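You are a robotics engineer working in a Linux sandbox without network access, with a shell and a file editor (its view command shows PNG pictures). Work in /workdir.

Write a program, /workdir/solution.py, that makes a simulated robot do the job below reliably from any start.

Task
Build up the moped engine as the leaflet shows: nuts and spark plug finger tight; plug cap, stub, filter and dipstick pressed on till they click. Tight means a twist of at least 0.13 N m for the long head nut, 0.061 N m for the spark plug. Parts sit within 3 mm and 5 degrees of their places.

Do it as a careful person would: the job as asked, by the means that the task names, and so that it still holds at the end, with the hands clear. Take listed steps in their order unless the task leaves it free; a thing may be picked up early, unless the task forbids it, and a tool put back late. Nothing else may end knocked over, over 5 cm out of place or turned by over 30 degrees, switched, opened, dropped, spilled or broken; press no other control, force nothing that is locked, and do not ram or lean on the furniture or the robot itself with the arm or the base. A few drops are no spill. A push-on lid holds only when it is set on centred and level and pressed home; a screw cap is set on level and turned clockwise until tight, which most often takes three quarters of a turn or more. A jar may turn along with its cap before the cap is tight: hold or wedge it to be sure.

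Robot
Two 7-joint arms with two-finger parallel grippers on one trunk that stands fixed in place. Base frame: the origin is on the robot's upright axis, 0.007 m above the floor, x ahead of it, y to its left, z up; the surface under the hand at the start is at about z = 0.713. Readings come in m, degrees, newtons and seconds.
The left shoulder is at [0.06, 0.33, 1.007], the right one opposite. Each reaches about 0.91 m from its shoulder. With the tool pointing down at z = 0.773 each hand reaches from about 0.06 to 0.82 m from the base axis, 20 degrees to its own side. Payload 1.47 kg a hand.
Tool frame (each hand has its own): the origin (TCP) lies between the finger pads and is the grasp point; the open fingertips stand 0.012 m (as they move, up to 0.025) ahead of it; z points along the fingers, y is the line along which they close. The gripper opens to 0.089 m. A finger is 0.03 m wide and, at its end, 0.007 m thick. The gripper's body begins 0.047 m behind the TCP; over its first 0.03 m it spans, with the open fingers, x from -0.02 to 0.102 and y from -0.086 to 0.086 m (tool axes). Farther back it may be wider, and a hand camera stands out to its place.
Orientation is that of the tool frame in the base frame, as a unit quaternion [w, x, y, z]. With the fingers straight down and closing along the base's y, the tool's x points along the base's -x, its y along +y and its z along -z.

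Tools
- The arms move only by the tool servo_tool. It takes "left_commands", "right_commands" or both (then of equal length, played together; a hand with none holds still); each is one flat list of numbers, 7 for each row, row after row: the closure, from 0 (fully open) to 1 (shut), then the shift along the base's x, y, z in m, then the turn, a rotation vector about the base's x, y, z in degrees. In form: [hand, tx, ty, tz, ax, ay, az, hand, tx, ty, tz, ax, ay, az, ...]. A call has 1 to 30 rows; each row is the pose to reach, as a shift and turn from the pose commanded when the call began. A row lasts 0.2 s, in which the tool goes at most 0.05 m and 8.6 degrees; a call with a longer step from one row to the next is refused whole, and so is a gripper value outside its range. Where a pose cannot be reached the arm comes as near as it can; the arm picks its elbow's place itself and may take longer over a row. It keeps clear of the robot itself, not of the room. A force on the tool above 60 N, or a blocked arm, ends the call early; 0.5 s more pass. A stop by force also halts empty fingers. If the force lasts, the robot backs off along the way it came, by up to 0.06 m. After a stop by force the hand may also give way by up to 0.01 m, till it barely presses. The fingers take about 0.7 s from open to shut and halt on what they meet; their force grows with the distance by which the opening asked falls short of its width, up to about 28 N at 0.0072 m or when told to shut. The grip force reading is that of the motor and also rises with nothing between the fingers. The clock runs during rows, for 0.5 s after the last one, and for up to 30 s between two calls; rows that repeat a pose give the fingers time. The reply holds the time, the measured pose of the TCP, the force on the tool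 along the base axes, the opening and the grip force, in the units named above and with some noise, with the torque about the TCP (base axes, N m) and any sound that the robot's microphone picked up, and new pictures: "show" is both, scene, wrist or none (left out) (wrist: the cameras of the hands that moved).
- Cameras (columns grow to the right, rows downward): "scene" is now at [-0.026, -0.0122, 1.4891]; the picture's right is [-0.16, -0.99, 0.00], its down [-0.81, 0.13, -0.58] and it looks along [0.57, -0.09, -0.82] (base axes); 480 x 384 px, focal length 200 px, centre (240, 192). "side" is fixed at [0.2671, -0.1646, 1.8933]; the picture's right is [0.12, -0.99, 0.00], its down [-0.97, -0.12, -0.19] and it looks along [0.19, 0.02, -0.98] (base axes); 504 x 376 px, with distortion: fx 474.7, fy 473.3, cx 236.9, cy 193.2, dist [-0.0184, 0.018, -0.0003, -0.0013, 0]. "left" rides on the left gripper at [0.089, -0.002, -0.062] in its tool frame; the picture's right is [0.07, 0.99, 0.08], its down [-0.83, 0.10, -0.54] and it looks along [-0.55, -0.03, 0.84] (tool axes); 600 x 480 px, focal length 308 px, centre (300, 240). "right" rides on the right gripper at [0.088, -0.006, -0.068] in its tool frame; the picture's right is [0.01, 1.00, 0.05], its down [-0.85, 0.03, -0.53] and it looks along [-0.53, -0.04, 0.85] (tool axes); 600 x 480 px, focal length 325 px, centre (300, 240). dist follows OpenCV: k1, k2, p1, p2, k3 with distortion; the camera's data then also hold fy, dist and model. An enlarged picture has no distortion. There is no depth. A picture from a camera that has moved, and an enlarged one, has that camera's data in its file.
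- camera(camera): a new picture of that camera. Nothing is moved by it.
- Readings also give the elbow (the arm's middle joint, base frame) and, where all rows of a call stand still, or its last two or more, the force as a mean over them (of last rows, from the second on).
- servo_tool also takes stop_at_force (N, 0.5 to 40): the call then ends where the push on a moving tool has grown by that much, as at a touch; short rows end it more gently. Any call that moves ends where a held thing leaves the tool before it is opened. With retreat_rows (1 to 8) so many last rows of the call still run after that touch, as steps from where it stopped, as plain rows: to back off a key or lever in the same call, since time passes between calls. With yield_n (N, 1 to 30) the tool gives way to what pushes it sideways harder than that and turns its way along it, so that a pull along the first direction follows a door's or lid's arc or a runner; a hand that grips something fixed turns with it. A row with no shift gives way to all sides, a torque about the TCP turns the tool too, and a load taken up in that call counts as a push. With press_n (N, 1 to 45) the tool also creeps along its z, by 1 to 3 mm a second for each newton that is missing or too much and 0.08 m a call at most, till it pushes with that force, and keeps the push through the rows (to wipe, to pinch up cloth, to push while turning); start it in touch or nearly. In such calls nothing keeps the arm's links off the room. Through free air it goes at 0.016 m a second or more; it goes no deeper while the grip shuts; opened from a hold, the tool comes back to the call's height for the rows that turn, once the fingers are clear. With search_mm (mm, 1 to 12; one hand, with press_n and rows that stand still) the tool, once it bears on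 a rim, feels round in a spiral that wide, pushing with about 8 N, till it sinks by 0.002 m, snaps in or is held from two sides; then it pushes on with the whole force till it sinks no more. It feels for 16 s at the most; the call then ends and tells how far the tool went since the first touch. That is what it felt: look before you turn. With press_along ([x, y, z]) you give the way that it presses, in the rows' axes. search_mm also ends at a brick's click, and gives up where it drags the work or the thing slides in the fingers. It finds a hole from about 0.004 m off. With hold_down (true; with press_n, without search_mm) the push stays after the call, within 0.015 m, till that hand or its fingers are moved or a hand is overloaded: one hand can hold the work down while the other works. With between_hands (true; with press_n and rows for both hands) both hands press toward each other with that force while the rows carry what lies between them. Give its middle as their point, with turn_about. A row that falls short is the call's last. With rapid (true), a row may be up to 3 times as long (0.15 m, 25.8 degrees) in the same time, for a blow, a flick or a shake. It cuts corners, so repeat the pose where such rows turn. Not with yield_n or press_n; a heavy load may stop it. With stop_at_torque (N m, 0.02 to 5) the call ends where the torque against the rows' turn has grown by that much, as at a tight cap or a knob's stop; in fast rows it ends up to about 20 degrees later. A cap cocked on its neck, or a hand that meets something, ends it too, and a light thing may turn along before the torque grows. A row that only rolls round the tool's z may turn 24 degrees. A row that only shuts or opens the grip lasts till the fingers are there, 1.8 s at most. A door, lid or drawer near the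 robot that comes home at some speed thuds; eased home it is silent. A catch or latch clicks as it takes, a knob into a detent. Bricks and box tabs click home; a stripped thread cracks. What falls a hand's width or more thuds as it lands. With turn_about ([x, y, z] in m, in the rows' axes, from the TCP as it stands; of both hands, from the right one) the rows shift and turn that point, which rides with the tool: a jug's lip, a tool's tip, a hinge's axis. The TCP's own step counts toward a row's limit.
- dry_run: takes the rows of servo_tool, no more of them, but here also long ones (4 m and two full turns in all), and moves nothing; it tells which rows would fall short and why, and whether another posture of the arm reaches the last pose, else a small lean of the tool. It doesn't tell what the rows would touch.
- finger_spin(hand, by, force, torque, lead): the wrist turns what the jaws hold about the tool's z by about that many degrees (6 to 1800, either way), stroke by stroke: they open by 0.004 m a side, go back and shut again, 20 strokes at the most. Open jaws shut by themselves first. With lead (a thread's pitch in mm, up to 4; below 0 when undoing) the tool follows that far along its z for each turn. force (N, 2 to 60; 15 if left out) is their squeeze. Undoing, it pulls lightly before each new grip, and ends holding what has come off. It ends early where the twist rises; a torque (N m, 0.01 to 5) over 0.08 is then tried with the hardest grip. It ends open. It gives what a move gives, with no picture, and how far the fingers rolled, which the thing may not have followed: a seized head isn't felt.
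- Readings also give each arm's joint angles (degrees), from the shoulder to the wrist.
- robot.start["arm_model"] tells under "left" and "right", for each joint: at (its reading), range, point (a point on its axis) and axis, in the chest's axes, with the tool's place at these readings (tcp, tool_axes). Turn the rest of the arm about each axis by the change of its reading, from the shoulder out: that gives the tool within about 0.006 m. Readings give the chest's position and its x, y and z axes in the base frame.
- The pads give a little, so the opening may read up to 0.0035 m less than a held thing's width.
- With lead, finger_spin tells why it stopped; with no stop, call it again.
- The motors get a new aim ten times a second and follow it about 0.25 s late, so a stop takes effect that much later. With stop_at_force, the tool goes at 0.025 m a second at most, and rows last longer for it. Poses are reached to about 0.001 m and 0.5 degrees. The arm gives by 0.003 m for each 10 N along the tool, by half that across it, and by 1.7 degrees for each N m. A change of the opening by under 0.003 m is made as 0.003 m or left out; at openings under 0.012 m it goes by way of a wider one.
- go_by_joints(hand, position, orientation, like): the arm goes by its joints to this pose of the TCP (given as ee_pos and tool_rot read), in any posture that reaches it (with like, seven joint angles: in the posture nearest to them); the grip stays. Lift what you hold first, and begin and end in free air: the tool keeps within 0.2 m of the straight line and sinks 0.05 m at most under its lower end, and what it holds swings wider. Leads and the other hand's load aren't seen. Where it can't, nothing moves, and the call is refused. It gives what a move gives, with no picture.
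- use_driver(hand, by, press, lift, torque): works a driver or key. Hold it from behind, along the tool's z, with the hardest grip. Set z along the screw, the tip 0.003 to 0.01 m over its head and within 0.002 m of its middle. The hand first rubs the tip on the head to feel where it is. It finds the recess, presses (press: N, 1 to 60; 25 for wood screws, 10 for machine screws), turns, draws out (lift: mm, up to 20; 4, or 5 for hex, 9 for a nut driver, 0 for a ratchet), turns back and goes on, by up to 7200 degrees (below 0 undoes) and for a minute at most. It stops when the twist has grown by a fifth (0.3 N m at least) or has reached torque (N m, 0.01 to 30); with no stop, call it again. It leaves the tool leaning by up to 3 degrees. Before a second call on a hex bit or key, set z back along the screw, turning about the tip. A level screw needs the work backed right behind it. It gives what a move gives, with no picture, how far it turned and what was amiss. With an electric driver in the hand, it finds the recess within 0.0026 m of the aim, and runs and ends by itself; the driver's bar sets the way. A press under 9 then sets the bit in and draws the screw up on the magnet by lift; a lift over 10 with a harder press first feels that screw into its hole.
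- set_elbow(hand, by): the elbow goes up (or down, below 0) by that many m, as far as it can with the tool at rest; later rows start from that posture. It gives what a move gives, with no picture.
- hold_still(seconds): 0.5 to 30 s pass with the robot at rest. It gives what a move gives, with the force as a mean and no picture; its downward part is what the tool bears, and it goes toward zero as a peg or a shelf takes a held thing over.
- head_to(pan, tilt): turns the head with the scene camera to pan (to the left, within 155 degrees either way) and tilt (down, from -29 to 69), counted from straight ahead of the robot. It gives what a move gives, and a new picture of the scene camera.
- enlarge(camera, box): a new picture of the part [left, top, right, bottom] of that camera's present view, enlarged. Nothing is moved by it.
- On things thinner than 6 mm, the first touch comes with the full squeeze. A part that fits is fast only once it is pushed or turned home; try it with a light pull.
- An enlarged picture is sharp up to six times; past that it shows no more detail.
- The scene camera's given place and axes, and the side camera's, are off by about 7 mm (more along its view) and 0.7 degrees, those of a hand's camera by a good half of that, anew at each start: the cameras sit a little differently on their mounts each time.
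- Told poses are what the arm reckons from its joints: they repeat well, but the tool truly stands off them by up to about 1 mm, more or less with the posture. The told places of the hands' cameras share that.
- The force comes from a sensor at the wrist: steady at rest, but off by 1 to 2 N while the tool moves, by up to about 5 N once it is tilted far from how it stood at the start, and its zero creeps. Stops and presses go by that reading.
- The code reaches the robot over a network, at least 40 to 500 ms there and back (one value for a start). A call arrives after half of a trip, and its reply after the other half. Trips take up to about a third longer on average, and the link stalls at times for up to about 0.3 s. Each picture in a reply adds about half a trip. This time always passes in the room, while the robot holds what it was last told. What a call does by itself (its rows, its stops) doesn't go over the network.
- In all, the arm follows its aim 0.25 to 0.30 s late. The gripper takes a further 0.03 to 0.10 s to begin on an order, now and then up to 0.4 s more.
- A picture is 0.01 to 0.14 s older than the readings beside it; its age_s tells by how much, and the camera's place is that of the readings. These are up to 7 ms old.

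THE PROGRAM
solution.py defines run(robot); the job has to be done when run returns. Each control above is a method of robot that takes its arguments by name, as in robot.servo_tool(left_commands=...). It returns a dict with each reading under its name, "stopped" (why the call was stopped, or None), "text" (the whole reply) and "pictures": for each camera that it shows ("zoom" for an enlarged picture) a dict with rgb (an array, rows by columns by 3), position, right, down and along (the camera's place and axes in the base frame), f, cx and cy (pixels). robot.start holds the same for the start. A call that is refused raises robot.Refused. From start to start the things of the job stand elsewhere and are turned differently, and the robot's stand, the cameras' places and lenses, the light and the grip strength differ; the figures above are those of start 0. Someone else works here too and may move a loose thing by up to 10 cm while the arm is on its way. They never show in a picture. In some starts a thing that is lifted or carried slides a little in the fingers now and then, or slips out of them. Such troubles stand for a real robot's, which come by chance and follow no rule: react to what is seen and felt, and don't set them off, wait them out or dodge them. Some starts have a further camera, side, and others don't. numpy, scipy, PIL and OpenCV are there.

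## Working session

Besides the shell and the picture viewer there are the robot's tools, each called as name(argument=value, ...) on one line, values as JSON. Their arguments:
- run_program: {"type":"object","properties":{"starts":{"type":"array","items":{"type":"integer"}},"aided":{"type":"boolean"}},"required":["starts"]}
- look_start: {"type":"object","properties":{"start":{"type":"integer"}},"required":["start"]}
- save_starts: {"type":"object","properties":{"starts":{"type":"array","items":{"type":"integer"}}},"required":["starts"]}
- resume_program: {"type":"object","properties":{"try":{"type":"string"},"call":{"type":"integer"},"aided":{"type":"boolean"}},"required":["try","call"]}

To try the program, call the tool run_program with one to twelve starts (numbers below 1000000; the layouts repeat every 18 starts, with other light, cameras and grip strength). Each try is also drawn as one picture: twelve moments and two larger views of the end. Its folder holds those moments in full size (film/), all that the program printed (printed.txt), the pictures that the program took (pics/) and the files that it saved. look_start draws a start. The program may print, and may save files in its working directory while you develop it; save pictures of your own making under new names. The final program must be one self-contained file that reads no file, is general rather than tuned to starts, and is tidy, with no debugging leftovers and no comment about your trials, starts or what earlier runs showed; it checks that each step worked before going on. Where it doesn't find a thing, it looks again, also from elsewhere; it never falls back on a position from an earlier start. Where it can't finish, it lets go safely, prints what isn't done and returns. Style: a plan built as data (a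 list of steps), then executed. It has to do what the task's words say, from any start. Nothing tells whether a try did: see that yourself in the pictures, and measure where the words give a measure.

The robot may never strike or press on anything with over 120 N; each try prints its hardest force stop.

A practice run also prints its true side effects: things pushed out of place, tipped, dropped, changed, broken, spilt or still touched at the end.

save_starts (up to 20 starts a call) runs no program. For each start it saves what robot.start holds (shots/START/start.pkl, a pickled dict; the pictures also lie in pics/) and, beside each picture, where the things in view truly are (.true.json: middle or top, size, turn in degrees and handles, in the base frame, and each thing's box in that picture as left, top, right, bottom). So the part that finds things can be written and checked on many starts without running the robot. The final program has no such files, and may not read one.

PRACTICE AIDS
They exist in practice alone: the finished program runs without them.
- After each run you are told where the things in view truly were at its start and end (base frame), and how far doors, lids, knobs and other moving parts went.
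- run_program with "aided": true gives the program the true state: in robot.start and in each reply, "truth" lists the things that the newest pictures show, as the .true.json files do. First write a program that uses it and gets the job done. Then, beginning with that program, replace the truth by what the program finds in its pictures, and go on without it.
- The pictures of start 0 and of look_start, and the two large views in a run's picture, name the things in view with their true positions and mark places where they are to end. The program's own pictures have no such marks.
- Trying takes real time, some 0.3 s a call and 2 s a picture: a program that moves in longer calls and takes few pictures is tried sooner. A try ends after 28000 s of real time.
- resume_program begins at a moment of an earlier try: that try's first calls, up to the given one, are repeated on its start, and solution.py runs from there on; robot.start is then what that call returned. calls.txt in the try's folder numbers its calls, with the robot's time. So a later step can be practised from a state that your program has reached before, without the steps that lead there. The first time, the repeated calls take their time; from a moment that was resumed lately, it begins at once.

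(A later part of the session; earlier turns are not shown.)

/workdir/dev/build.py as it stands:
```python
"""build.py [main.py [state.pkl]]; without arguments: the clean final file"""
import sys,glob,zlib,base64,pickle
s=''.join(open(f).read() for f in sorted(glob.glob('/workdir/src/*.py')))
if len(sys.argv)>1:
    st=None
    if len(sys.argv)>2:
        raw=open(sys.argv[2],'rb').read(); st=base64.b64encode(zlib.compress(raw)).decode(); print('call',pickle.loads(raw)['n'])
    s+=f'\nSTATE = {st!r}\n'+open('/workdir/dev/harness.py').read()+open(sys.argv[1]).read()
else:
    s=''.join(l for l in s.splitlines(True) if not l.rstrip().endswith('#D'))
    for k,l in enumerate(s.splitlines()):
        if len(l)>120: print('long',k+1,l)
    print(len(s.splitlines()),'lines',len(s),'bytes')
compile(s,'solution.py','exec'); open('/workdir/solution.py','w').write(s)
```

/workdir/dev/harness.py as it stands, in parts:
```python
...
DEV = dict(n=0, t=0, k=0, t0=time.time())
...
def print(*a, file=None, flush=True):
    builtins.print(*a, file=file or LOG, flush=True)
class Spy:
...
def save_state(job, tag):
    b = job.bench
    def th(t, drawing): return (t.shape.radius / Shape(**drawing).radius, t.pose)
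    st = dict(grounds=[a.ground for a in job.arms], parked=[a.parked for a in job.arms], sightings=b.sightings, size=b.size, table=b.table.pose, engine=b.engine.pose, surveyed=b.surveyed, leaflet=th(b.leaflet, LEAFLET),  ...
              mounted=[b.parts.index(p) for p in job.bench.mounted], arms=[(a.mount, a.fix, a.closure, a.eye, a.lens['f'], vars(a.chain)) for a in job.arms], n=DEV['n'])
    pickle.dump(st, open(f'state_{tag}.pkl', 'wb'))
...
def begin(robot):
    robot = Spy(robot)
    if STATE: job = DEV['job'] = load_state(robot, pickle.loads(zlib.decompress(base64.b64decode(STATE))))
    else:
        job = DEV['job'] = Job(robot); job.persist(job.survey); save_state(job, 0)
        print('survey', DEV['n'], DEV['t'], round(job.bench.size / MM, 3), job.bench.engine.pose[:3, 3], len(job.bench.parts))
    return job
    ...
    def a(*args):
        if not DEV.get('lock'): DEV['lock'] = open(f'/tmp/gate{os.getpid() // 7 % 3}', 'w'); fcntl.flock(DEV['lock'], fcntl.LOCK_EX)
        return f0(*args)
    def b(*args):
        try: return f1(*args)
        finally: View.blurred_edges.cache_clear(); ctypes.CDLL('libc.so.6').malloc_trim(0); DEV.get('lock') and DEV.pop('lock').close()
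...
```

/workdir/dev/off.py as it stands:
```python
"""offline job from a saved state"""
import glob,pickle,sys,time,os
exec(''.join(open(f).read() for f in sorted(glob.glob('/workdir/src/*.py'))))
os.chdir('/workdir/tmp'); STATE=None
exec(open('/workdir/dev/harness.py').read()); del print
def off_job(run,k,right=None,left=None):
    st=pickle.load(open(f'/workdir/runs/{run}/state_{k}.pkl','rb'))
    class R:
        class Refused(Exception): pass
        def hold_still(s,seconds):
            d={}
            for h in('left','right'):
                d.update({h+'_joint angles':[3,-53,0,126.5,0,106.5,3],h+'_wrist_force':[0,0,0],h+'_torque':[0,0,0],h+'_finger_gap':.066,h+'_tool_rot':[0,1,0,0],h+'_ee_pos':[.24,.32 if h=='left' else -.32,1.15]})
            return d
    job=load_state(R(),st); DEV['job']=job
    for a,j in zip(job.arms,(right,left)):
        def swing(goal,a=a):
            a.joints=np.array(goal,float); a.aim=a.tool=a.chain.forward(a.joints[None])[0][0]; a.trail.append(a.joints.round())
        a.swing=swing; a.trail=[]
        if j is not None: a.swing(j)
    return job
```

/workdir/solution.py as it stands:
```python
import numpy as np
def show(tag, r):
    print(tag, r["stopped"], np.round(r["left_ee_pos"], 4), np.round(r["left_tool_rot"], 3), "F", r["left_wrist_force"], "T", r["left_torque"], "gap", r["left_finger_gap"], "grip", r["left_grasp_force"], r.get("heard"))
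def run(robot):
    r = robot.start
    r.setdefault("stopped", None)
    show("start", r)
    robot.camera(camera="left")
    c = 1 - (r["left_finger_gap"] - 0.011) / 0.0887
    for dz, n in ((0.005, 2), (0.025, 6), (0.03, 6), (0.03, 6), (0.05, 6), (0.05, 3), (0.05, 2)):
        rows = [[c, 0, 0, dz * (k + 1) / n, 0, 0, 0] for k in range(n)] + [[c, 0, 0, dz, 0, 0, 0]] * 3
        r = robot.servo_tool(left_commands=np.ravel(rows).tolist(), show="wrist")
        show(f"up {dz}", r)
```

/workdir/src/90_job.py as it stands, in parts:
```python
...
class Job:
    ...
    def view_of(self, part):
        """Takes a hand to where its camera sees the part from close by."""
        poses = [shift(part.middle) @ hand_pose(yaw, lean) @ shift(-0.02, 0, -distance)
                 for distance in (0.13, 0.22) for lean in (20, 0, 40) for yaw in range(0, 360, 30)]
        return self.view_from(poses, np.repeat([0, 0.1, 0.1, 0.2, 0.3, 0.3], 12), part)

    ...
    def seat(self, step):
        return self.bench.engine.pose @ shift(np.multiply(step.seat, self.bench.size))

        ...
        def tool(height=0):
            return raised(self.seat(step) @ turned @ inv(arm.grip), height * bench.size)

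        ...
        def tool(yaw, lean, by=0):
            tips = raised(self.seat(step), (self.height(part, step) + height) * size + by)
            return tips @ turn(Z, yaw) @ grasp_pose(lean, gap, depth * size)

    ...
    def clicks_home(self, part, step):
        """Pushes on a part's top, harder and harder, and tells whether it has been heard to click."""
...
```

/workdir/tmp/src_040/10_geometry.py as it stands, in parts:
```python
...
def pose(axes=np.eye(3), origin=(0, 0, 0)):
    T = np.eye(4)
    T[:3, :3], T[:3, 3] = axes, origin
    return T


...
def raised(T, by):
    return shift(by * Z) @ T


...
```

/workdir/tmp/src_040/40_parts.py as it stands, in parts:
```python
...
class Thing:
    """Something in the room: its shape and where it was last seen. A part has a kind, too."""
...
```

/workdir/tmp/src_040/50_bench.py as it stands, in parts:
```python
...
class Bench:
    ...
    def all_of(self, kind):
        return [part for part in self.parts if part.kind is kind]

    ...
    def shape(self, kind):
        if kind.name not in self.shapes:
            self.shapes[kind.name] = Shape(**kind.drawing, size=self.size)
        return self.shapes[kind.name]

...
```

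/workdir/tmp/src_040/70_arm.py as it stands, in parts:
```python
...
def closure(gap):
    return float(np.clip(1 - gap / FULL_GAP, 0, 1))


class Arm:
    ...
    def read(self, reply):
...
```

View /workdir/tmp/a.png

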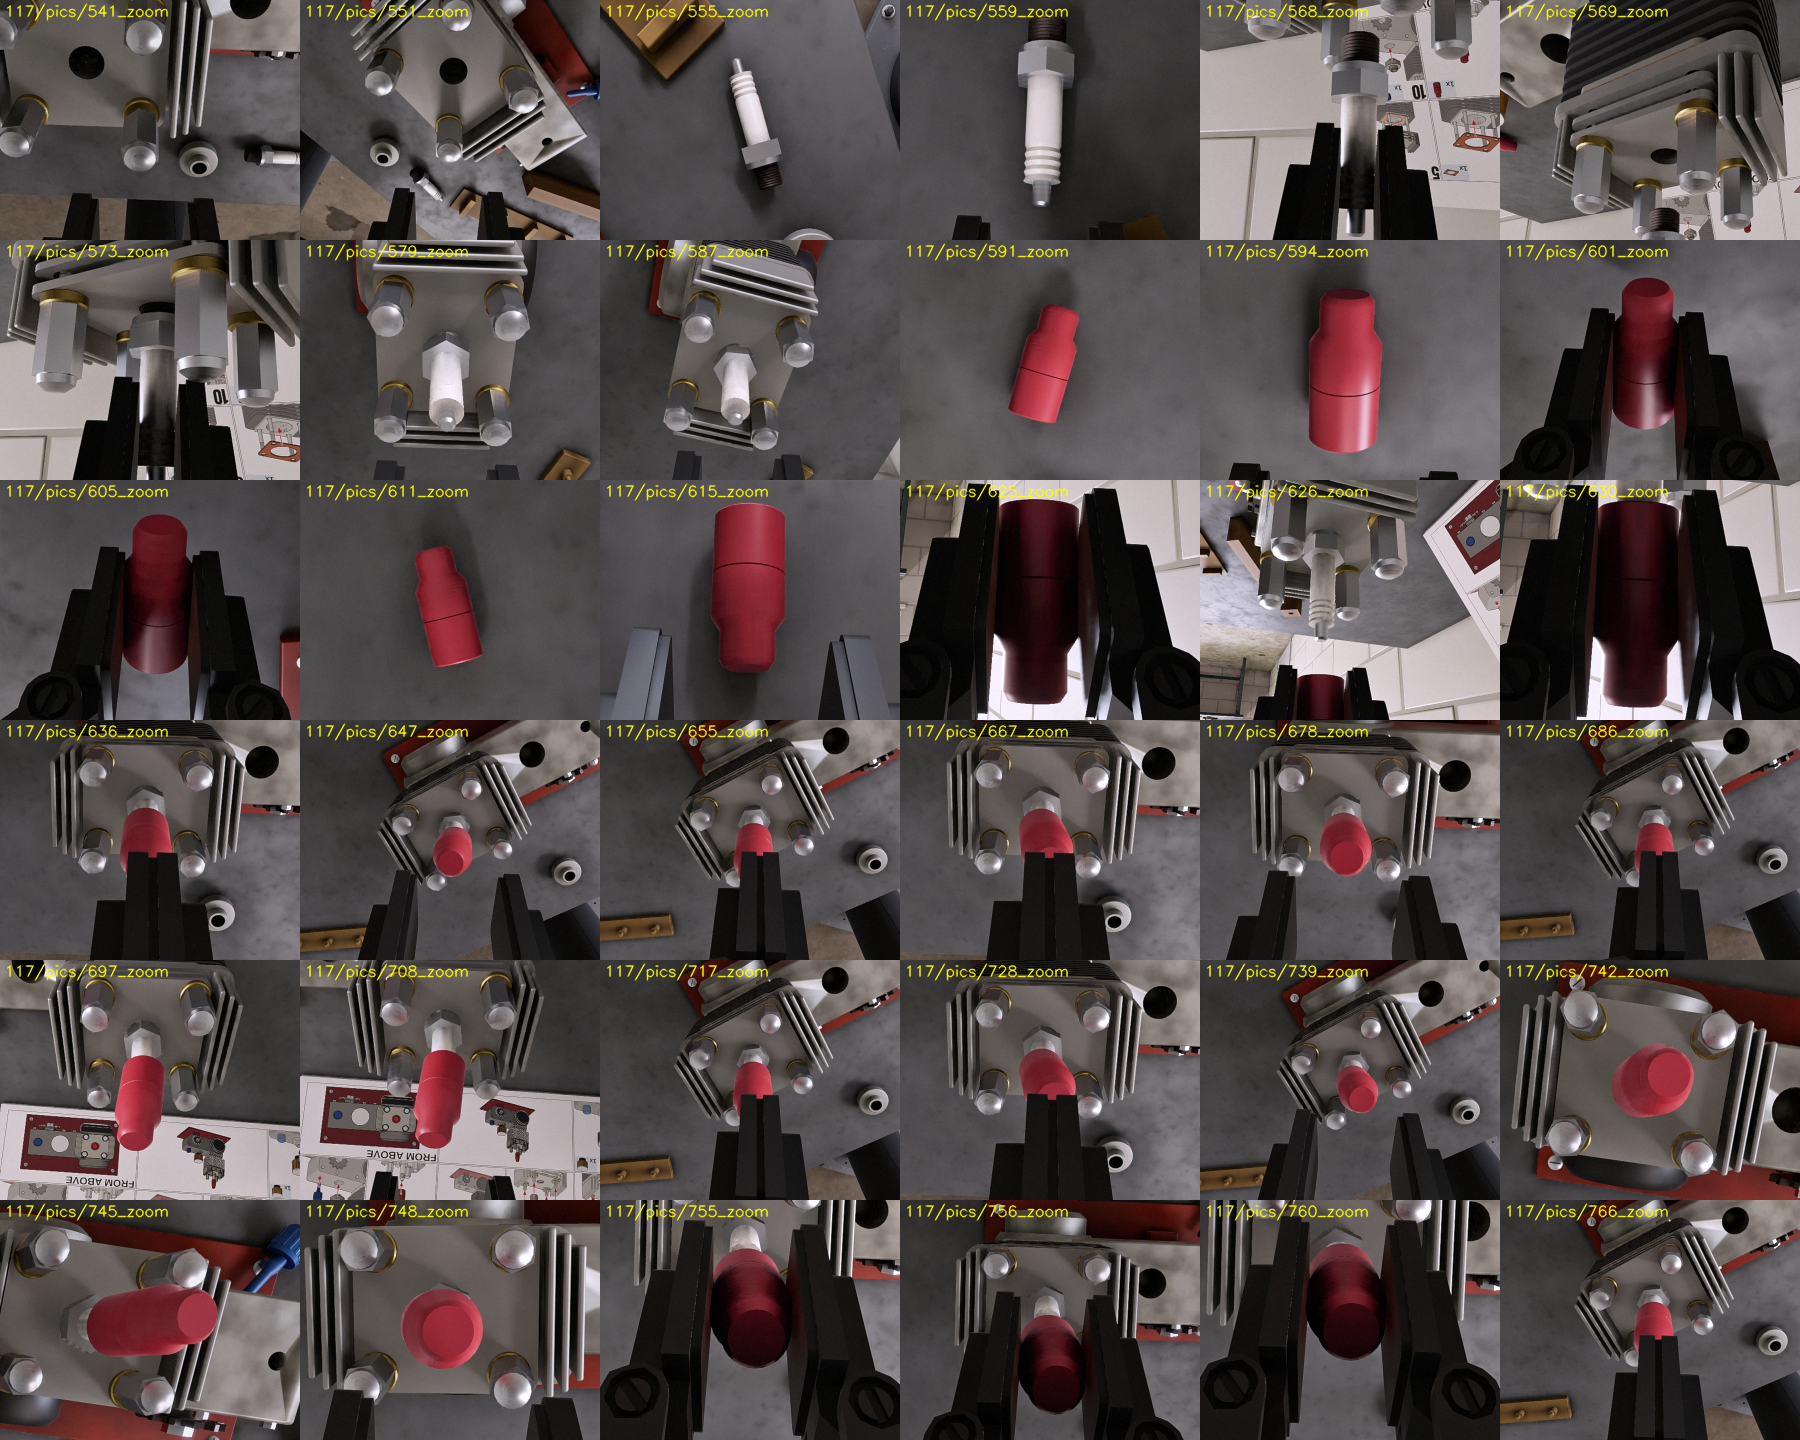

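```bash
cd /workdir && cat dev/harness.py dev/m_first.py dev/m_x.py dev/sv.py; sed -n 528,640p runs/040_start117/calls.txt | tr '\n' ';'
```

```text
import pickle, base64, zlib, time, traceback, io
np.set_printoptions(suppress=True, linewidth=200, precision=4)
DEV = dict(n=0, t=0, k=0, t0=time.time())
import builtins
LOG = open('log.txt', 'w')
def print(*a, file=None, flush=True):
    builtins.print(*a, file=file or LOG, flush=True)
class Spy:
    def __init__(self, robot): self._r = robot; self.start = robot.start; self.Refused = robot.Refused; self.log = open('spy.txt', 'w')
    def __getattr__(self, name):
        f = getattr(self._r, name)
        def g(**kw):
            DEV['n'] += 1
            try: r = f(**kw)
            except self._r.Refused as ex:
                print(f"  [{DEV['n']}] {name} REFUSED {ex}", np.round(kw.get('like', 0)), [a.joints.round() for a in DEV['job'].arms]); DEV['n'] -= 1; raise
            DEV['t'] = r.get('time_s', DEV['t']); DEV['truth'] = r.get('truth') or DEV.get('truth')
            h = kw.get('hand') or ('left' if 'left_commands' in kw else 'right')
            short = {k: (np.round(v[-7:], 4).tolist(), len(v) // 7) if k.endswith('commands') else np.round(v, 3).tolist() if isinstance(v, list) else v for k, v in kw.items()}
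            std = ('text', 'pictures', 'truth', 'time_s', 'chest position', 'chest axes', 'head pan, tilt')
            extra = {k: v for k, v in r.items() if k not in std and not k.startswith(('left_', 'right_', 'stopped ')) and 'joints allow' not in k and k != 'stops so far' and v is not None}
            own = {k[len(h) + 1:]: v for k, v in r.items() if k.startswith(h + '_') and 'elbow' not in k}
            print(DEV['n'], DEV['t'], name, short, '->', own, extra, file=self.log, flush=True)
            if name not in ('camera', 'enlarge', 'head_to') and extra: print(f"  [{DEV['n']}]", ' | '.join(f"{'' if k == 'stopped' else k + ': '}{str(v).split('; the commanded')[0]}" for k, v in extra.items()).replace('the force on the tool changed by as much as was asked', 'F').replace('stopped in ', '').replace('it sank and bears again, or is held from two sides', 'SANK').replace(f'the {h} tool went since the first touch', 'went').replace('the twist at the wrist rose to the torque asked for', 'TIGHT'))
            if name == 'go_by_joints' and abs(np.array(kw['like']) - own['joint angles']).max() > 12: print('  POSTURE', short['like'], own['joint angles'])
            return r
        return g
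def note(tag, thing, fit, views, frame=np.eye(4), screens=None):
    DEV['k'] += 1; name = f"n{DEV['n']:04d}_{DEV['k']:03d}_{tag}"
    if fit is not None:
        d = (apply(fit.pose, thing.shape.middle) - thing.middle) @ frame[:3, :3] / MM
        print(f"  {name} {fit.score:.2f}", d.round(1), (turn_between(thing.pose, fit.pose) @ frame[:3, :3]).round(1) if tag == 'grip' else round(angle(fit.pose[:3, 2], Z), 1) if tag == 'after' else '')
    v = views[-1]; im = np.ascontiguousarray(v.rgb).copy()
    for T, col in ((thing.pose, (255, 0, 255)),) + (((fit.pose, (0, 255, 0)),) if fit is not None else ()):
        for u, w in outline(thing.shape, T, v, 2500 if thing.kind is None else 400, DEV['job'].bench.things(thing) if screens is None else screens)[1]: im[int(w), int(u)] = col
    cv2.imwrite(name + '.jpg', im[..., ::-1], [1, 92])
    pickle.dump(dict(tag=tag, kind=thing.kind and thing.kind.name, pose=thing.pose, fit=fit and tuple(fit), frame=frame, size=DEV['job'].bench.size,
                     things=[(t.kind and t.kind.name, t.pose) for t in DEV['job'].bench.things(thing)], engine=DEV['job'].bench.engine.pose, truth=DEV.get('truth'), mounted=[(t.kind.name, t.pose) for t in DEV['job'].bench.mounted],
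                     views=[dict(rgb=x.rgb, f=x.f, cx=x.centre[0], cy=x.centre[1], camera=x.camera, tool=x.screens[0].pose, gap=2 * abs(x.screens[0].shape.corners[:8, 1]).min()) for x in views]), open(name + '.pkl', 'wb'))
def save_state(job, tag):
    b = job.bench
    def th(t, drawing): return (t.shape.radius / Shape(**drawing).radius, t.pose)
    st = dict(grounds=[a.ground for a in job.arms], parked=[a.parked for a in job.arms], sightings=b.sightings, size=b.size, table=b.table.pose, engine=b.engine.pose, surveyed=b.surveyed, leaflet=th(b.leaflet, LEAFLET), parts=[(p.kind.name, *th(p, p.kind.drawing)) for p in b.parts],
              mounted=[b.parts.index(p) for p in job.bench.mounted], arms=[(a.mount, a.fix, a.closure, a.eye, a.lens['f'], vars(a.chain)) for a in job.arms], n=DEV['n'])
    pickle.dump(st, open(f'state_{tag}.pkl', 'wb'))
def load_state(robot, st):
    K = {k.name: k for k in globals().values() if isinstance(k, Kind)}
    job = Job.__new__(Job); job.robot = robot; b = job.bench = Bench(); b.size = st['size']; b.surveyed = st.get('surveyed', st['engine'])
    b.table, b.walls = Thing(Shape(**TABLE, size=MM), st['table']), Thing(Shape(**WALLS, size=MM), st['table'])
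    b.engine, b.leaflet = Thing(Shape(**ENGINE, size=b.size), st['engine']), Thing(Shape(**LEAFLET, size=st['leaflet'][0]), st['leaflet'][1])
    b.parts = [Thing(Shape(**K[n].drawing, size=s), T, K[n]) for n, s, T in st['parts']]
    job.bench.mounted = [b.parts[k] for k in st['mounted']]; job.arms = []; DEV['n'] = st['n']; r = robot.hold_still(seconds=0.5)
    for name, (mount, fix, cl, eye, f, chain) in zip(('right', 'left'), st['arms']):
        a = Arm.__new__(Arm); a.robot, a.bench, a.name, a.side = robot, b, name, 1 if name == 'left' else -1
        a.chain = Chain.__new__(Chain); vars(a.chain).update(chain); a.read(r); a.lens = dict(rgb=np.zeros((480, 600, 3), 'u1'), f=f, cx=300, cy=240)
        a.mounts, a.fix, a.eye, a.closure, a.held, a.grip = [mount] * 20, fix, eye, cl, None, None; a.aim = a.tool; a.ground = st.get("grounds", [None] * 2)[len(job.arms)]; a.parked = st['parked'][len(job.arms)] if 'parked' in st else a.bulk(); job.arms.append(a)
    job.arms[0].other, job.arms[1].other = job.arms[::-1]
    job.last, job.setbacks, job.rest, job.searched = job.arms[0], 0, None, []; b.sightings = st.get('sightings', {}); b.racks = [p for p in b.parts if p.is_rack]
    return job
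def begin(robot):
    robot = Spy(robot)
    if STATE: job = DEV['job'] = load_state(robot, pickle.loads(zlib.decompress(base64.b64decode(STATE))))
    else:
        job = DEV['job'] = Job(robot); job.persist(job.survey); save_state(job, 0)
        print('survey', DEV['n'], DEV['t'], round(job.bench.size / MM, 3), job.bench.engine.pose[:3, 3], len(job.bench.parts))
    return job
def steps(job, upto=99):
    for k in range(len(job.bench.mounted), min(upto, len(PLAN))):
        print(f"STEP {k} {PLAN[k].kind.name} call {DEV['n']} t {DEV['t']} real {time.time() - DEV['t0']:.0f}", flush=True)
        try: job.persist(job.fit, PLAN[k])
        except Trouble as ex:
            print('TROUBLE', ex, [f.name for f in traceback.extract_tb(ex.__traceback__)]); return False
        except Exception:
            print('CRASH', traceback.format_exc()); return False
        save_state(job, k + 1)
    for arm in (job.last, job.last.other): arm.park()
    print('DONE', DEV['n'], DEV['t'])
    return True
import fcntl, ctypes, os
cv2.setNumThreads(1)
def _gate(first, last):
    f0, f1 = getattr(Bench, first), getattr(Job, last)
    def a(*args):
        if not DEV.get('lock'): DEV['lock'] = open(f'/tmp/gate{os.getpid() // 7 % 3}', 'w'); fcntl.flock(DEV['lock'], fcntl.LOCK_EX)
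        return f0(*args)
    def b(*args):
        try: return f1(*args)
        finally: View.blurred_edges.cache_clear(); ctypes.CDLL('libc.so.6').malloc_trim(0); DEV.get('lock') and DEV.pop('lock').close()
    setattr(Bench, first, a); setattr(Job, last, b)
_gate('find_engine', 'survey')
def run(robot):
    job = begin(robot); steps(job)
def run(robot):
    job = begin(robot); DEV["n"] = 128; job.last = job.arms[1]; job.arms[1].park(); steps(job, 3)
"""survey views and bench of a run"""
exec(open('/workdir/dev/off.py').read())
import json
KINDS={k.name:k for k in globals().values() if isinstance(k,Kind)}
TRUE={'base gasket':'base gasket','cylinder barrel':'finned cylinder barrel','copper head gasket':'copper head gasket','cylinder head':'cylinder head','washer':'thick washer','head nut':'long head nut','spark plug':'spark plug','plug cap':'spark plug cap','intake stub':'intake stub','air filter':'air filter','dipstick':'oil dipstick','drilled block':'drilled wooden block','wooden cube':'dipstick block','peg board':'washer peg board','gasket rest':'gasket rest'}
def pic(f):
    d=json.load(open(f)); d['rgb']=cv2.imread(f[:-5]+'.png')[...,::-1].copy(); return d
def run_views(run,job,files):
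    V=[]
    for f in files:
        a=job.arms['left' in os.path.basename(f)]; p=pic(f)
        V.append(View(p,told_pose(p)@a.fix,[Thing(finger_shape(FULL_GAP),told_pose(p)@inv(a.mount))]))
    return V
def survey_of(run):
    job=off_job(run,0); F=sorted(glob.glob(f'/workdir/runs/{run}/pics/*.json'),key=lambda f:int(os.path.basename(f).split('_')[0]))
    F=F[:min(k for k,f in enumerate(F) if 'zoom' in f)]
    return job,run_views(run,job,[f for f in F if ('left' in f or 'right' in f) and '/000_' not in f])
def truth_of(run):
    s=int(run.split('start')[1])%18+18
    return pickle.load(open('/workdir/data/truths.pkl','rb'))[s]
RUNS=[r.split('/')[-2] for r in sorted(glob.glob('/workdir/runs/0*/state_0.pkl')) if r.split('/')[-2]>'025']
def load_note(f):
    d=pickle.load(open(f,'rb')); d['V']=[View(v,v['camera'],[Thing(finger_shape(round(v['gap'],4)),v['tool'])]) for v in d['views']]; return d
def arm_of(job,v): return min(job.arms,key=lambda a:norm(v.screens[0].pose@a.mount@a.fix-v.camera))
528 1710.8 s servo_tool;529 1714.0 s servo_tool;530 1714.2 s enlarge;531 1718.0 s go_by_joints;532 1720.6 s go_by_joints;533 1721.9 s servo_tool;534 1722.2 s enlarge;535 1728.4 s servo_tool;536 1730.0 s go_by_joints;537 1730.3 s enlarge;538 1732.6 s servo_tool;539 1734.5 s servo_tool;540 1736.3 s servo_tool;541 1737.3 s servo_tool;542 1738.4 s servo_tool;543 1740.4 s servo_tool;544 1740.7 s enlarge;545 1742.6 s go_by_joints;546 1744.5 s go_by_joints;547 1746.2 s go_by_joints;548 1746.5 s enlarge;549 1751.1 s servo_tool;550 1752.5 s servo_tool;551 1755.4 s servo_tool;552 1757.2 s go_by_joints;553 1758.6 s servo_tool;554 1758.8 s enlarge;555 1766.5 s go_by_joints;556 1767.7 s servo_tool;557 1771.6 s go_by_joints;558 1771.8 s enlarge;559 1774.2 s servo_tool;560 1776.1 s servo_tool;561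 1777.9 s servo_tool;562 1779.0 s servo_tool;563 1780.2 s servo_tool;564 1782.3 s servo_tool;565 1784.2 s go_by_joints;566 1789.6 s go_by_joints;567 1789.8 s enlarge;568 1790.3 s enlarge;569 1791.9 s servo_tool;570 1793.4 s servo_tool;571 1795.7 s servo_tool;572 1796.0 s enlarge;573 1797.3 s servo_tool;574 1799.7 s servo_tool;575 1802.1 s go_by_joints;576 1804.6 s go_by_joints;577 1806.7 s servo_tool;578 1807.0 s enlarge;579 1809.4 s servo_tool;580 1812.1 s servo_tool;581 1814.5 s servo_tool;582 1816.8 s servo_tool;583 1819.7 s servo_tool;584 1823.1 s servo_tool;585 1826.2 s servo_tool;586 1828.6 s servo_tool;587 1830.7 s go_by_joints;588 1832.0 s servo_tool;589 1832.3 s enlarge;590 1836.5 s servo_tool;591 1837.7 s servo_tool;592 1839.2 s servo_tool;593 1840.4 s servo_tool;594 1843.9 s servo_tool;595 1845.4 s go_by_joints;596 1846.8 s servo_tool;597 1847.0 s enlarge;598 1849.5 s servo_tool;599 1852.3 s servo_tool;600 1854.7 s servo_tool;601 1857.0 s servo_tool;602 1859.9 s servo_tool;603 1863.3 s servo_tool;604 1866.4 s servo_tool;605 1868.6 s servo_tool;606 1870.7 s go_by_joints;607 1871.6 s servo_tool;608 1871.8 s enlarge;609 1874.5 s servo_tool;610 1877.4 s servo_tool;611 1879.8 s servo_tool;612 1882.1 s servo_tool;613 1885.0 s servo_tool;614 1888.3 s servo_tool;615 1891.5 s servo_tool;616 1893.8 s servo_tool;617 1895.5 s go_by_joints;618 1896.6 s servo_tool;619 1896.9 s enlarge;620 1901.2 s servo_tool;621 1902.3 s servo_tool;622 1904.1 s servo_tool;623 1905.3 s servo_tool;624 1908.8 s servo_tool;625 1911.0 s go_by_joints;626 1912.3 s servo_tool;627 1912.6 s enlarge;628 1914.9 s servo_tool;629 1917.5 s servo_tool;630 1919.8 s servo_tool;631 1922.2 s servo_tool;632 1925.1 s servo_tool;633 1928.4 s servo_tool;634 1931.6 s servo_tool;635 1933.5 s servo_tool;636 1937.8 s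 go_by_joints;637 1938.8 s servo_tool;638 1939.0 s enlarge;639 1941.6 s servo_tool;640 1944.4 s servo_tool;
```

```bash
cd /workdir && cat > dev/m_survey.py <<'E'
def run(robot):
    job = begin(robot)
E
python dev/build.py dev/m_survey.py; cat dev/off.py; cat dev/m_drop.py; sed -n 288,335p src/90_job.py; cat src/60_body.py | sed -n 1,60p
```

```text
"""offline job from a saved state"""
import glob,pickle,sys,time,os
exec(''.join(open(f).read() for f in sorted(glob.glob('/workdir/src/*.py'))))
os.chdir('/workdir/tmp'); STATE=None
exec(open('/workdir/dev/harness.py').read()); del print
def off_job(run,k,right=None,left=None):
    st=pickle.load(open(f'/workdir/runs/{run}/state_{k}.pkl','rb'))
    class R:
        class Refused(Exception): pass
        def hold_still(s,seconds):
            d={}
            for h in('left','right'):
                d.update({h+'_joint angles':[3,-53,0,126.5,0,106.5,3],h+'_wrist_force':[0,0,0],h+'_torque':[0,0,0],h+'_finger_gap':.066,h+'_tool_rot':[0,1,0,0],h+'_ee_pos':[.24,.32 if h=='left' else -.32,1.15]})
            return d
    job=load_state(R(),st); DEV['job']=job
    for a,j in zip(job.arms,(right,left)):
        def swing(goal,a=a):
            a.joints=np.array(goal,float); a.aim=a.tool=a.chain.forward(a.joints[None])[0][0]; a.trail.append(a.joints.round())
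        a.swing=swing; a.trail=[]
        if j is not None: a.swing(j)
    return job
def run(robot):
    job = begin(robot); rng = np.random.default_rng(int(robot.start['left_ee_pos'][0] * 1e4)); pick = Job.pick; done = set()
    def dropping(self, arm, part, grasp, hold):
        pick(self, arm, part, grasp, hold); k = len(self.bench.mounted)
        if k not in done:
            done.add(k); by = np.r_[rng.normal(0, 0.012, 2), rng.uniform(0, 0.11)]
            arm.straight(shift(by) @ arm.tool, 0.15); arm.release(); print('  DROPPED', (by / MM).round(), part.middle.round(3))
            raise Slipped('dropped')
    Job.pick = dropping
    for k, step in enumerate(PLAN):
        if type(step.fasten) is Screw and k != 12: step = step._replace(fasten=None, seat=(*step.seat[:2], step.seat[2] + 6), loose=2)
        print(f"STEP {k} {step.kind.name} call {DEV['n']} t {DEV['t']} real {time.time() - DEV['t0']:.0f}", flush=True)
        job.setbacks = 0
        try:
            while job.setbacks < 4:
                try: job.finish(job.bring(step), step); break
                except Trouble as ex: job.setback(ex); job.let_go()
            else:
                print('TROUBLE gave up'); job.bench.mounted.append(Thing(job.bench.shape(WASHER), job.bench.engine.pose @ shift(0.03 * Z), WASHER))
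        except Exception: print('CRASH', traceback.format_exc()); return
        save_state(job, k + 1)
        place = places[k % len(places)]
        arm.travel(raised(ways[k][-1], 0.04), ways[k][-1])
        self.measure_grip(arm)
        arm.feel(raised(place, -5 * MM) @ inv(arm.grip), speed=0.015)
        arm.release()
        part.pose = place
        arm.move(raised(arm.tool, 0.05))

    def makeshift_holds(self, part, hold):
        """Holds at the part's middle, from all sides, that will do to get it out of a corner."""
        for skew in (0, 90, 30, -30, 60, -60):
            hold = hold._replace(heights=[part.shape.middle[2] / self.bench.size], lean=55, skew=skew)
            closing = next(self.grasps(part, hold))[0][:3, 1]
            width = np.ptp(apply(part.pose, part.shape.corners) @ closing)
            if width + OPENING < FULL_GAP:
                yield hold._replace(width=width / self.bench.size)

    def handy_places(self, part, step, seats):
        """Bare places on the table from which the part, resting as it does, is easy to take to its seat."""
        gap, places = step.hold.width * self.bench.size + OPENING, self.bench.free_places(part, part.pose)
        grasps = [family[0] for family in self.grasps(part, step.hold)]
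        handy = inv(part.pose) @ min(grasps, key=lambda grasp: awkwardness(grasp, part))
        onward = np.min([arm.costs([pick_way(T) for T in places @ handy], gap, [part])
                         + arm.costs([self.seat_way(step, T) for T in seats @ handy], gap, [part]).min()
                         for arm in self.arms], 0)
        return places[np.argsort(onward)[:12]]

    def set_aside(self, part, step, seats):
        """Moves a part that lies awkwardly to a handier place; one that has tumbled is turned toward upright."""
        if part.tilt < step.hold.lean + 45:
            choices = [self.handy_places(part, step, seats)]
        else:
            tilts = sorted({side * tilt for tilt, _ in [*part.kind.rests, (45, 0)] for side in (1, -1)}, key=abs)
            choices = [self.bench.free_places(part, turn(Y, tilt))[:36] for tilt in tilts]
        for places, hold in itertools.product(choices, (step.hold, *self.makeshift_holds(part, step.hold))):
            cost, arm, grasp, _ = self.choose(part, hold, places, pick_way, lambda g: angle(g[:3, 2], -Z) / 200)
            if arm:
                print("  aside", round(angle(places[0][:3, 2], Z)), hold.skew, round(cost, 2), arm.name, round(angle(grasp[:3, 2], -Z)))  #D
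                self.pick(arm, part, grasp, hold)
                return self.put_down(arm, places)
        raise Trouble(f"there is no room to grip the {part.kind.name}")

    def drag_to_edge(self, part):
        """Drags a gasket that lies too flat to be gripped, with a fingertip on each side of its bore."""
        gap, (lanes, costs) = 44 * self.bench.size, self.bench.lanes(part)
        over = part.top - self.bench.height + 4 * MM
        ways = [raised(lane @ hand_pose(yaw, 0), fingertip(gap) + over) for lane in lanes for yaw in range(0, 360, 90)]
        arm, k = self.go([[raised(way[0], 0.05), *way] for way in ways], gap, [part], np.repeat(costs, 4))
# ---------------------------------------------------------------- the robot's body

FULL_GAP = 88.7 * MM
HALF_FINGER = 15 * MM


def fingertip(gap):
    """How far the fingertips stand ahead of the TCP at this opening."""
    return np.sqrt(0.055 ** 2 - (gap / 2 - 0.0089) ** 2) - 0.0308


def finger_boxes(gap):
    """Both fingers as boxes in the tool frame: low corner, high corner and the room that each should have (mm)."""
    g, t = gap / 2 / MM, fingertip(gap) / MM
    one = [((-15, g, t - 9), (15, g + 7, t), 4), ((-15, g, t - 42), (15, g + 13, t - 9), 5),
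           ((-15, g, t - 54), (15, g + 26, t - 42), 7), ((-10, g, -95), (10, 0.8 * g + 52, t - 54), 10)]
    return one + [((a[0], -b[1], a[2]), (b[0], -a[1], b[2]), room) for a, b, room in one]


PALM_BOXES = [((-20, -52, -90), (20, 52, -47), 10), ((-38, -55, -150), (38, 55, -77), 12),
              ((-52, -25, -125), (-25, 25, -85), 12)]


def balls(low, high, room, finest=12):
    """A box as balls along its surface: rows of centre, radius and the room that it should have (m)."""
    low, high = np.array(low, float), np.array(high, float)
    radius = min((high - low).min() / 2, finest)
    counts = np.ceil((high - low - 2 * radius) / (1.5 * radius + 2) - 1e-6).astype(int) + 1
    index = np.indices(counts).reshape(3, -1).T
    index = index[((index == 0) | (index == counts - 1)).any(1)]
    centres = low + radius + index / np.maximum(counts - 1, 1) * (high - low - 2 * radius)
    return np.c_[centres, np.tile((radius, room), (len(centres), 1))] * MM


@lru_cache
def hand_balls(gap, eye):
    stalk = np.c_[np.linspace((30 * MM, 0, -115 * MM), eye, 8), np.tile((8 * MM, 12 * MM), (8, 1))]
    return np.concatenate([*(balls(*box, finest=box[2] - 2) for box in finger_boxes(gap)),
                           *(balls(*box) for box in PALM_BOXES), stalk, [[*eye, 21 * MM, 12 * MM]]])


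@lru_cache
def finger_shape(gap):
    return Shape(bulk=[block(b[0] - a[0], b[1] - a[1], a[2], b[2], at=((a[0] + b[0]) / 2, (a[1] + b[1]) / 2))
                       for a, b, _ in finger_boxes(gap) + PALM_BOXES[:1]], size=MM)


def carried(poses, group):
    """A group of balls at each of the poses."""
    moved = np.tile(group, (len(poses), 1, 1))
    moved[..., :3] = group[:, :3] @ poses[:, :3, :3].transpose(0, 2, 1) + poses[:, None, :3, 3]
    return moved


class Chain:
    """An arm's kinematics, worked out for many sets of joint angles at once."""

    # Balls round the links: the joint that each is counted from, its offsets along joint axes, and its radius (mm).
    LINKS = [(0, {2: 80, 1: 60}, 60), (0, {2: 160, 1: 15}, 62), (0, {2: 230}, 58), (3, {}, 58), (3, {3: -65}, 58),
             (4, {4: -320, 3: -65}, 55), (4, {4: -260, 3: -40}, 55), (4, {4: -200, 3: -15}, 55),
```

run_program(starts=[109,111,117], aided=true)

```text
start 109: the program ran to its end; ended at 95 s after 50 calls; force stops 0; side effects: none; picture: runs/042_start109/film.png
truly, at the start (base frame, m): base gasket middle [0.307, 0.076, 0.733], turned 108.0 degrees; finned cylinder barrel middle [0.43, 0.151, 0.749], turned -53.0 degrees; copper head gasket middle [0.307, 0.188, 0.733], turned 70.0 degrees; cylinder head middle [0.513, 0.287, 0.732], turned 152.0 degrees; thick washer middle [0.271, -0.205, 0.734], turned -57.0 degrees; thick washer middle [0.275, -0.253, 0.734], turned 84.0 degrees; thick washer middle [0.278, -0.3, 0.734], turned -103.0 degrees; thick washer middle [0.282, -0.348, 0.734], turned -70.0 degrees; long head nut middle [0.561, -0.231, 0.722], turned 142.0 degrees; long head nut middle [0.314, -0.019, 0.722], turned 25.0 degrees; long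 head nut middle [0.605, -0.21, 0.722], turned 96.0 degrees; long head nut middle [0.537, -0.176, 0.722], turned -124.0 degrees; spark plug middle [0.574, -0.01, 0.724], turned 72.0 degrees; spark plug cap middle [0.55, 0.094, 0.726], turned -102.0 degrees; intake stub middle [0.244, -0.037, 0.73], turned 101.0 degrees; air filter middle [0.581, -0.101, 0.739], turned 18.0 degrees
truly, at the end (base frame, m): base gasket middle [0.307, 0.076, 0.733], turned 108.0 degrees; finned cylinder barrel middle [0.43, 0.151, 0.749], turned -53.0 degrees; copper head gasket middle [0.307, 0.188, 0.733], turned 70.0 degrees; cylinder head middle [0.513, 0.287, 0.732], turned 152.0 degrees; thick washer middle [0.271, -0.205, 0.734], turned -57.0 degrees; thick washer middle [0.275, -0.253, 0.734], turned 84.0 degrees; thick washer middle [0.278, -0.3, 0.734], turned -103.0 degrees; thick washer middle [0.282, -0.348, 0.734], turned -70.0 degrees; long head nut middle [0.561, -0.231, 0.722], turned 142.0 degrees; long head nut middle [0.314, -0.019, 0.722], turned 25.0 degrees; long head nut middle [0.605, -0.21, 0.722], turned 96.0 degrees; long head nut middle [0.537, -0.176, 0.722], turned -124.0 degrees; spark plug middle [0.574, -0.01, 0.724], turned 72.0 degrees; spark plug cap middle [0.55, 0.094, 0.726], turned -102.0 degrees; intake stub middle [0.244, -0.037, 0.73], turned 101.0 degrees; air filter middle [0.581, -0.101, 0.739], turned 18.0 degrees

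start 111: the program ran to its end; ended at 100 s after 50 calls; force stops 0; side effects: none; picture: runs/042_start111/film.png
truly, at the start (base frame, m): base gasket middle [0.286, 0.458, 0.73], turned 93.0 degrees; finned cylinder barrel middle [0.439, 0.486, 0.748], turned 66.0 degrees; copper head gasket middle [0.31, 0.35, 0.73], turned -78.0 degrees; cylinder head middle [0.549, 0.489, 0.731], turned -174.0 degrees; thick washer middle [0.354, -0.11, 0.733], turned 106.0 degrees; thick washer middle [0.358, -0.155, 0.733], turned -90.0 degrees; thick washer middle [0.365, -0.201, 0.733], turned -71.0 degrees; thick washer middle [0.369, -0.248, 0.733], turned 78.0 degrees; long head nut middle [0.599, 0.207, 0.721], turned 38.0 degrees; long head nut middle [0.744, -0.059, 0.721], turned 135.0 degrees; long head nut middle [0.34, 0.037, 0.721], turned -45.0 degrees; long head nut middle [0.295, 0.246, 0.721], turned -44.0 degrees; spark plug middle [0.259, -0.035, 0.723], turned -126.0 degrees; spark plug cap middle [0.523, -0.012, 0.725], turned -153.0 degrees; intake stub middle [0.629, -0.073, 0.729], turned 24.0 degrees; air filter middle [0.569, 0.077, 0.738], turned -65.0 degrees
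truly, at the end (base frame, m): base gasket middle [0.286, 0.458, 0.73], turned 93.0 degrees; finned cylinder barrel middle [0.439, 0.486, 0.748], turned 66.0 degrees; copper head gasket middle [0.31, 0.35, 0.73], turned -78.0 degrees; cylinder head middle [0.549, 0.489, 0.731], turned -174.0 degrees; thick washer middle [0.354, -0.11, 0.733], turned 106.0 degrees; thick washer middle [0.358, -0.155, 0.733], turned -90.0 degrees; thick washer middle [0.365, -0.201, 0.733], turned -71.0 degrees; thick washer middle [0.369, -0.248, 0.733], turned 78.0 degrees; long head nut middle [0.599, 0.207, 0.721], turned 38.0 degrees; long head nut middle [0.744, -0.059, 0.721], turned 135.0 degrees; long head nut middle [0.34, 0.037, 0.721], turned -45.0 degrees; long head nut middle [0.295, 0.246, 0.721], turned -44.0 degrees; spark plug middle [0.259, -0.035, 0.723], turned -126.0 degrees; spark plug cap middle [0.523, -0.012, 0.725], turned -153.0 degrees; intake stub middle [0.629, -0.073, 0.729], turned 24.0 degrees; air filter middle [0.569, 0.077, 0.738], turned -65.0 degrees

start 117: the program ran to its end; ended at 104 s after 49 calls; force stops 0; side effects: none; picture: runs/042_start117/film.png
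truly, at the start (base frame, m): base gasket middle [0.493, -0.323, 0.743], turned 100.0 degrees; finned cylinder barrel middle [0.472, 0.03, 0.758], turned -175.0 degrees; copper head gasket middle [0.467, -0.219, 0.743], turned -80.0 degrees; cylinder head middle [0.723, 0.374, 0.741], turned -146.0 degrees; thick washer middle [0.587, 0.368, 0.743], turned 53.0 degrees; thick washer middle [0.564, 0.327, 0.743], turned 40.0 degrees; thick washer middle [0.542, 0.285, 0.743], turned 63.0 degrees; thick washer middle [0.521, 0.245, 0.743], turned -114.0 degrees; long head nut middle [0.76, -0.297, 0.732], turned -63.0 degrees; long head nut middle [0.571, -0.408, 0.732], turned 64.0 degrees; long head nut middle [0.433, -0.454, 0.732], turned 154.0 degrees; long head nut middle [0.73, -0.485, 0.732], turned 46.0 degrees; spark plug middle [0.444, -0.128, 0.734], turned -12.0 degrees; spark plug cap middle [0.724, -0.363, 0.735], turned 16.0 degrees; intake stub middle [0.451, -0.05, 0.74], turned -164.0 degrees; air filter middle [0.655, -0.264, 0.748], turned 157.0 degrees
truly, at the end (base frame, m): base gasket middle [0.493, -0.323, 0.743], turned 100.0 degrees; finned cylinder barrel middle [0.472, 0.03, 0.758], turned -175.0 degrees; copper head gasket middle [0.467, -0.219, 0.743], turned -80.0 degrees; cylinder head middle [0.723, 0.374, 0.741], turned -146.0 degrees; thick washer middle [0.587, 0.368, 0.743], turned 53.0 degrees; thick washer middle [0.564, 0.327, 0.743], turned 40.0 degrees; thick washer middle [0.542, 0.285, 0.743], turned 63.0 degrees; thick washer middle [0.521, 0.245, 0.743], turned -114.0 degrees; long head nut middle [0.76, -0.297, 0.732], turned -63.0 degrees; long head nut middle [0.571, -0.408, 0.732], turned 64.0 degrees; long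 head nut middle [0.433, -0.454, 0.732], turned 154.0 degrees; long head nut middle [0.73, -0.485, 0.732], turned 46.0 degrees; spark plug middle [0.444, -0.128, 0.734], turned -12.0 degrees; spark plug cap middle [0.724, -0.363, 0.735], turned 16.0 degrees; intake stub middle [0.451, -0.05, 0.74], turned -164.0 degrees; air filter middle [0.655, -0.264, 0.748], turned 157.0 degrees
```

```bash
cd /workdir && cat > dev/mkstate.py <<'E'
"""mkstate.py RUN k call: a state with the first k steps mounted"""
import sys; A=sys.argv[1:]
exec(open('/workdir/dev/off.py').read())
job=off_job(A[0],0); b=job.bench
for step in PLAN[:int(A[1])]:
    loose=[p for p in b.all_of(step.kind) if p not in b.mounted]
    p=loose[0] if loose else Thing(b.shape(step.kind),np.eye(4),step.kind)
    if not loose: b.parts.append(p)
    p.pose=job.seat(step); b.mounted.append(p)
DEV['n']=int(A[2]); save_state(job,'x')
E
export OMP_NUM_THREADS=1; python dev/mkstate.py 042_start117 13 574
cat > dev/m_x.py <<'E'
def tr(tag):
    T = {t['name']: t for t in DEV.get('truth') or []}
    for n in ('spark plug', 'spark plug cap'):
        if n in T: print('   TRUE', tag, {k: v for k, v in T[n].items() if k not in ('box', 'handles')})
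def run(robot):
    job = begin(robot); b = job.bench; step = PLAN[13]
    job.last = min(job.arms, key=lambda a: norm(a.tool[:2, 3] - b.engine.pose[:2, 3])); job.last.closure = closure(job.last.gap)
    part = b.all_of(CAP)[0]; part.pose = raised(job.seat(step), 0.004)
    bear = Arm.bear_down
    def spy(self, force, rows, **o):
        self.robot.camera(camera=self.name); tr(f'before {force}')
        bear(self, force, rows, **o); print('   bear', force, ((self.tool - job.seat(step))[:3, 3] / MM).round(1), self.force)
    Arm.bear_down = spy
    print('seat', job.seat(step)[:3, 3])
    print(job.clicks_home(part, step)); print('seat', job.seat(step)[:3, 3])
    job.view_of(part); tr('end')
E
python dev/build.py dev/m_x.py tmp/state_x.pkl
```

```text
call 574
```

resume_program(try="040_start117", call=574, aided=true)

```text
start 117: the program ran to its end; ended at 1835 s after 20 calls; force stops 0; side effects: none; picture: runs/043_start117/film.png
truly, at the start (base frame, m): base gasket middle [0.493, -0.323, 0.743], turned 100.0 degrees; finned cylinder barrel middle [0.472, 0.03, 0.758], turned -175.0 degrees; copper head gasket middle [0.467, -0.219, 0.743], turned -80.0 degrees; cylinder head middle [0.723, 0.374, 0.741], turned -146.0 degrees; thick washer middle [0.587, 0.368, 0.743], turned 53.0 degrees; thick washer middle [0.564, 0.327, 0.743], turned 40.0 degrees; thick washer middle [0.542, 0.285, 0.743], turned 63.0 degrees; thick washer middle [0.521, 0.245, 0.743], turned -114.0 degrees; long head nut middle [0.76, -0.297, 0.732], turned -63.0 degrees; long head nut middle [0.571, -0.408, 0.732], turned 64.0 degrees; long head nut middle [0.433, -0.454, 0.732], turned 154.0 degrees; long head nut middle [0.73, -0.485, 0.732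], turned 46.0 degrees; spark plug middle [0.444, -0.128, 0.734], turned -12.0 degrees; spark plug cap middle [0.724, -0.363, 0.735], turned 16.0 degrees; intake stub middle [0.451, -0.05, 0.74], turned -164.0 degrees; air filter middle [0.655, -0.264, 0.748], turned 157.0 degrees
truly, at the end (base frame, m): base gasket middle [0.632, 0.007, 0.826], turned -96.0 degrees; finned cylinder barrel middle [0.632, 0.008, 0.859], turned -96.0 degrees; copper head gasket middle [0.632, 0.007, 0.893], turned -96.0 degrees; cylinder head middle [0.632, 0.008, 0.91], turned 84.0 degrees; thick washer middle [0.612, 0.035, 0.918], turned 3.0 degrees; thick washer middle [0.65, -0.018, 0.918], turned 53.0 degrees; thick washer middle [0.656, 0.03, 0.918], turned 81.0 degrees; thick washer middle [0.607, -0.013, 0.918], turned -80.0 degrees; long head nut middle [0.613, 0.035, 0.933], turned -176.0 degrees; long head nut middle [0.656, 0.03, 0.933], turned -127.0 degrees; long head nut middle [0.607, -0.013, 0.933], turned 72.0 degrees; long head nut middle [0.651, -0.018, 0.933], turned 80.0 degrees; spark plug middle [0.632, 0.008, 0.937], turned -147.0 degrees; spark plug cap middle [0.634, 0.007, 0.974], turned 80.0 degrees; intake stub middle [0.451, -0.05, 0.74], turned -164.0 degrees; air filter middle [0.655, -0.264, 0.748], turned 157.0 degrees
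```

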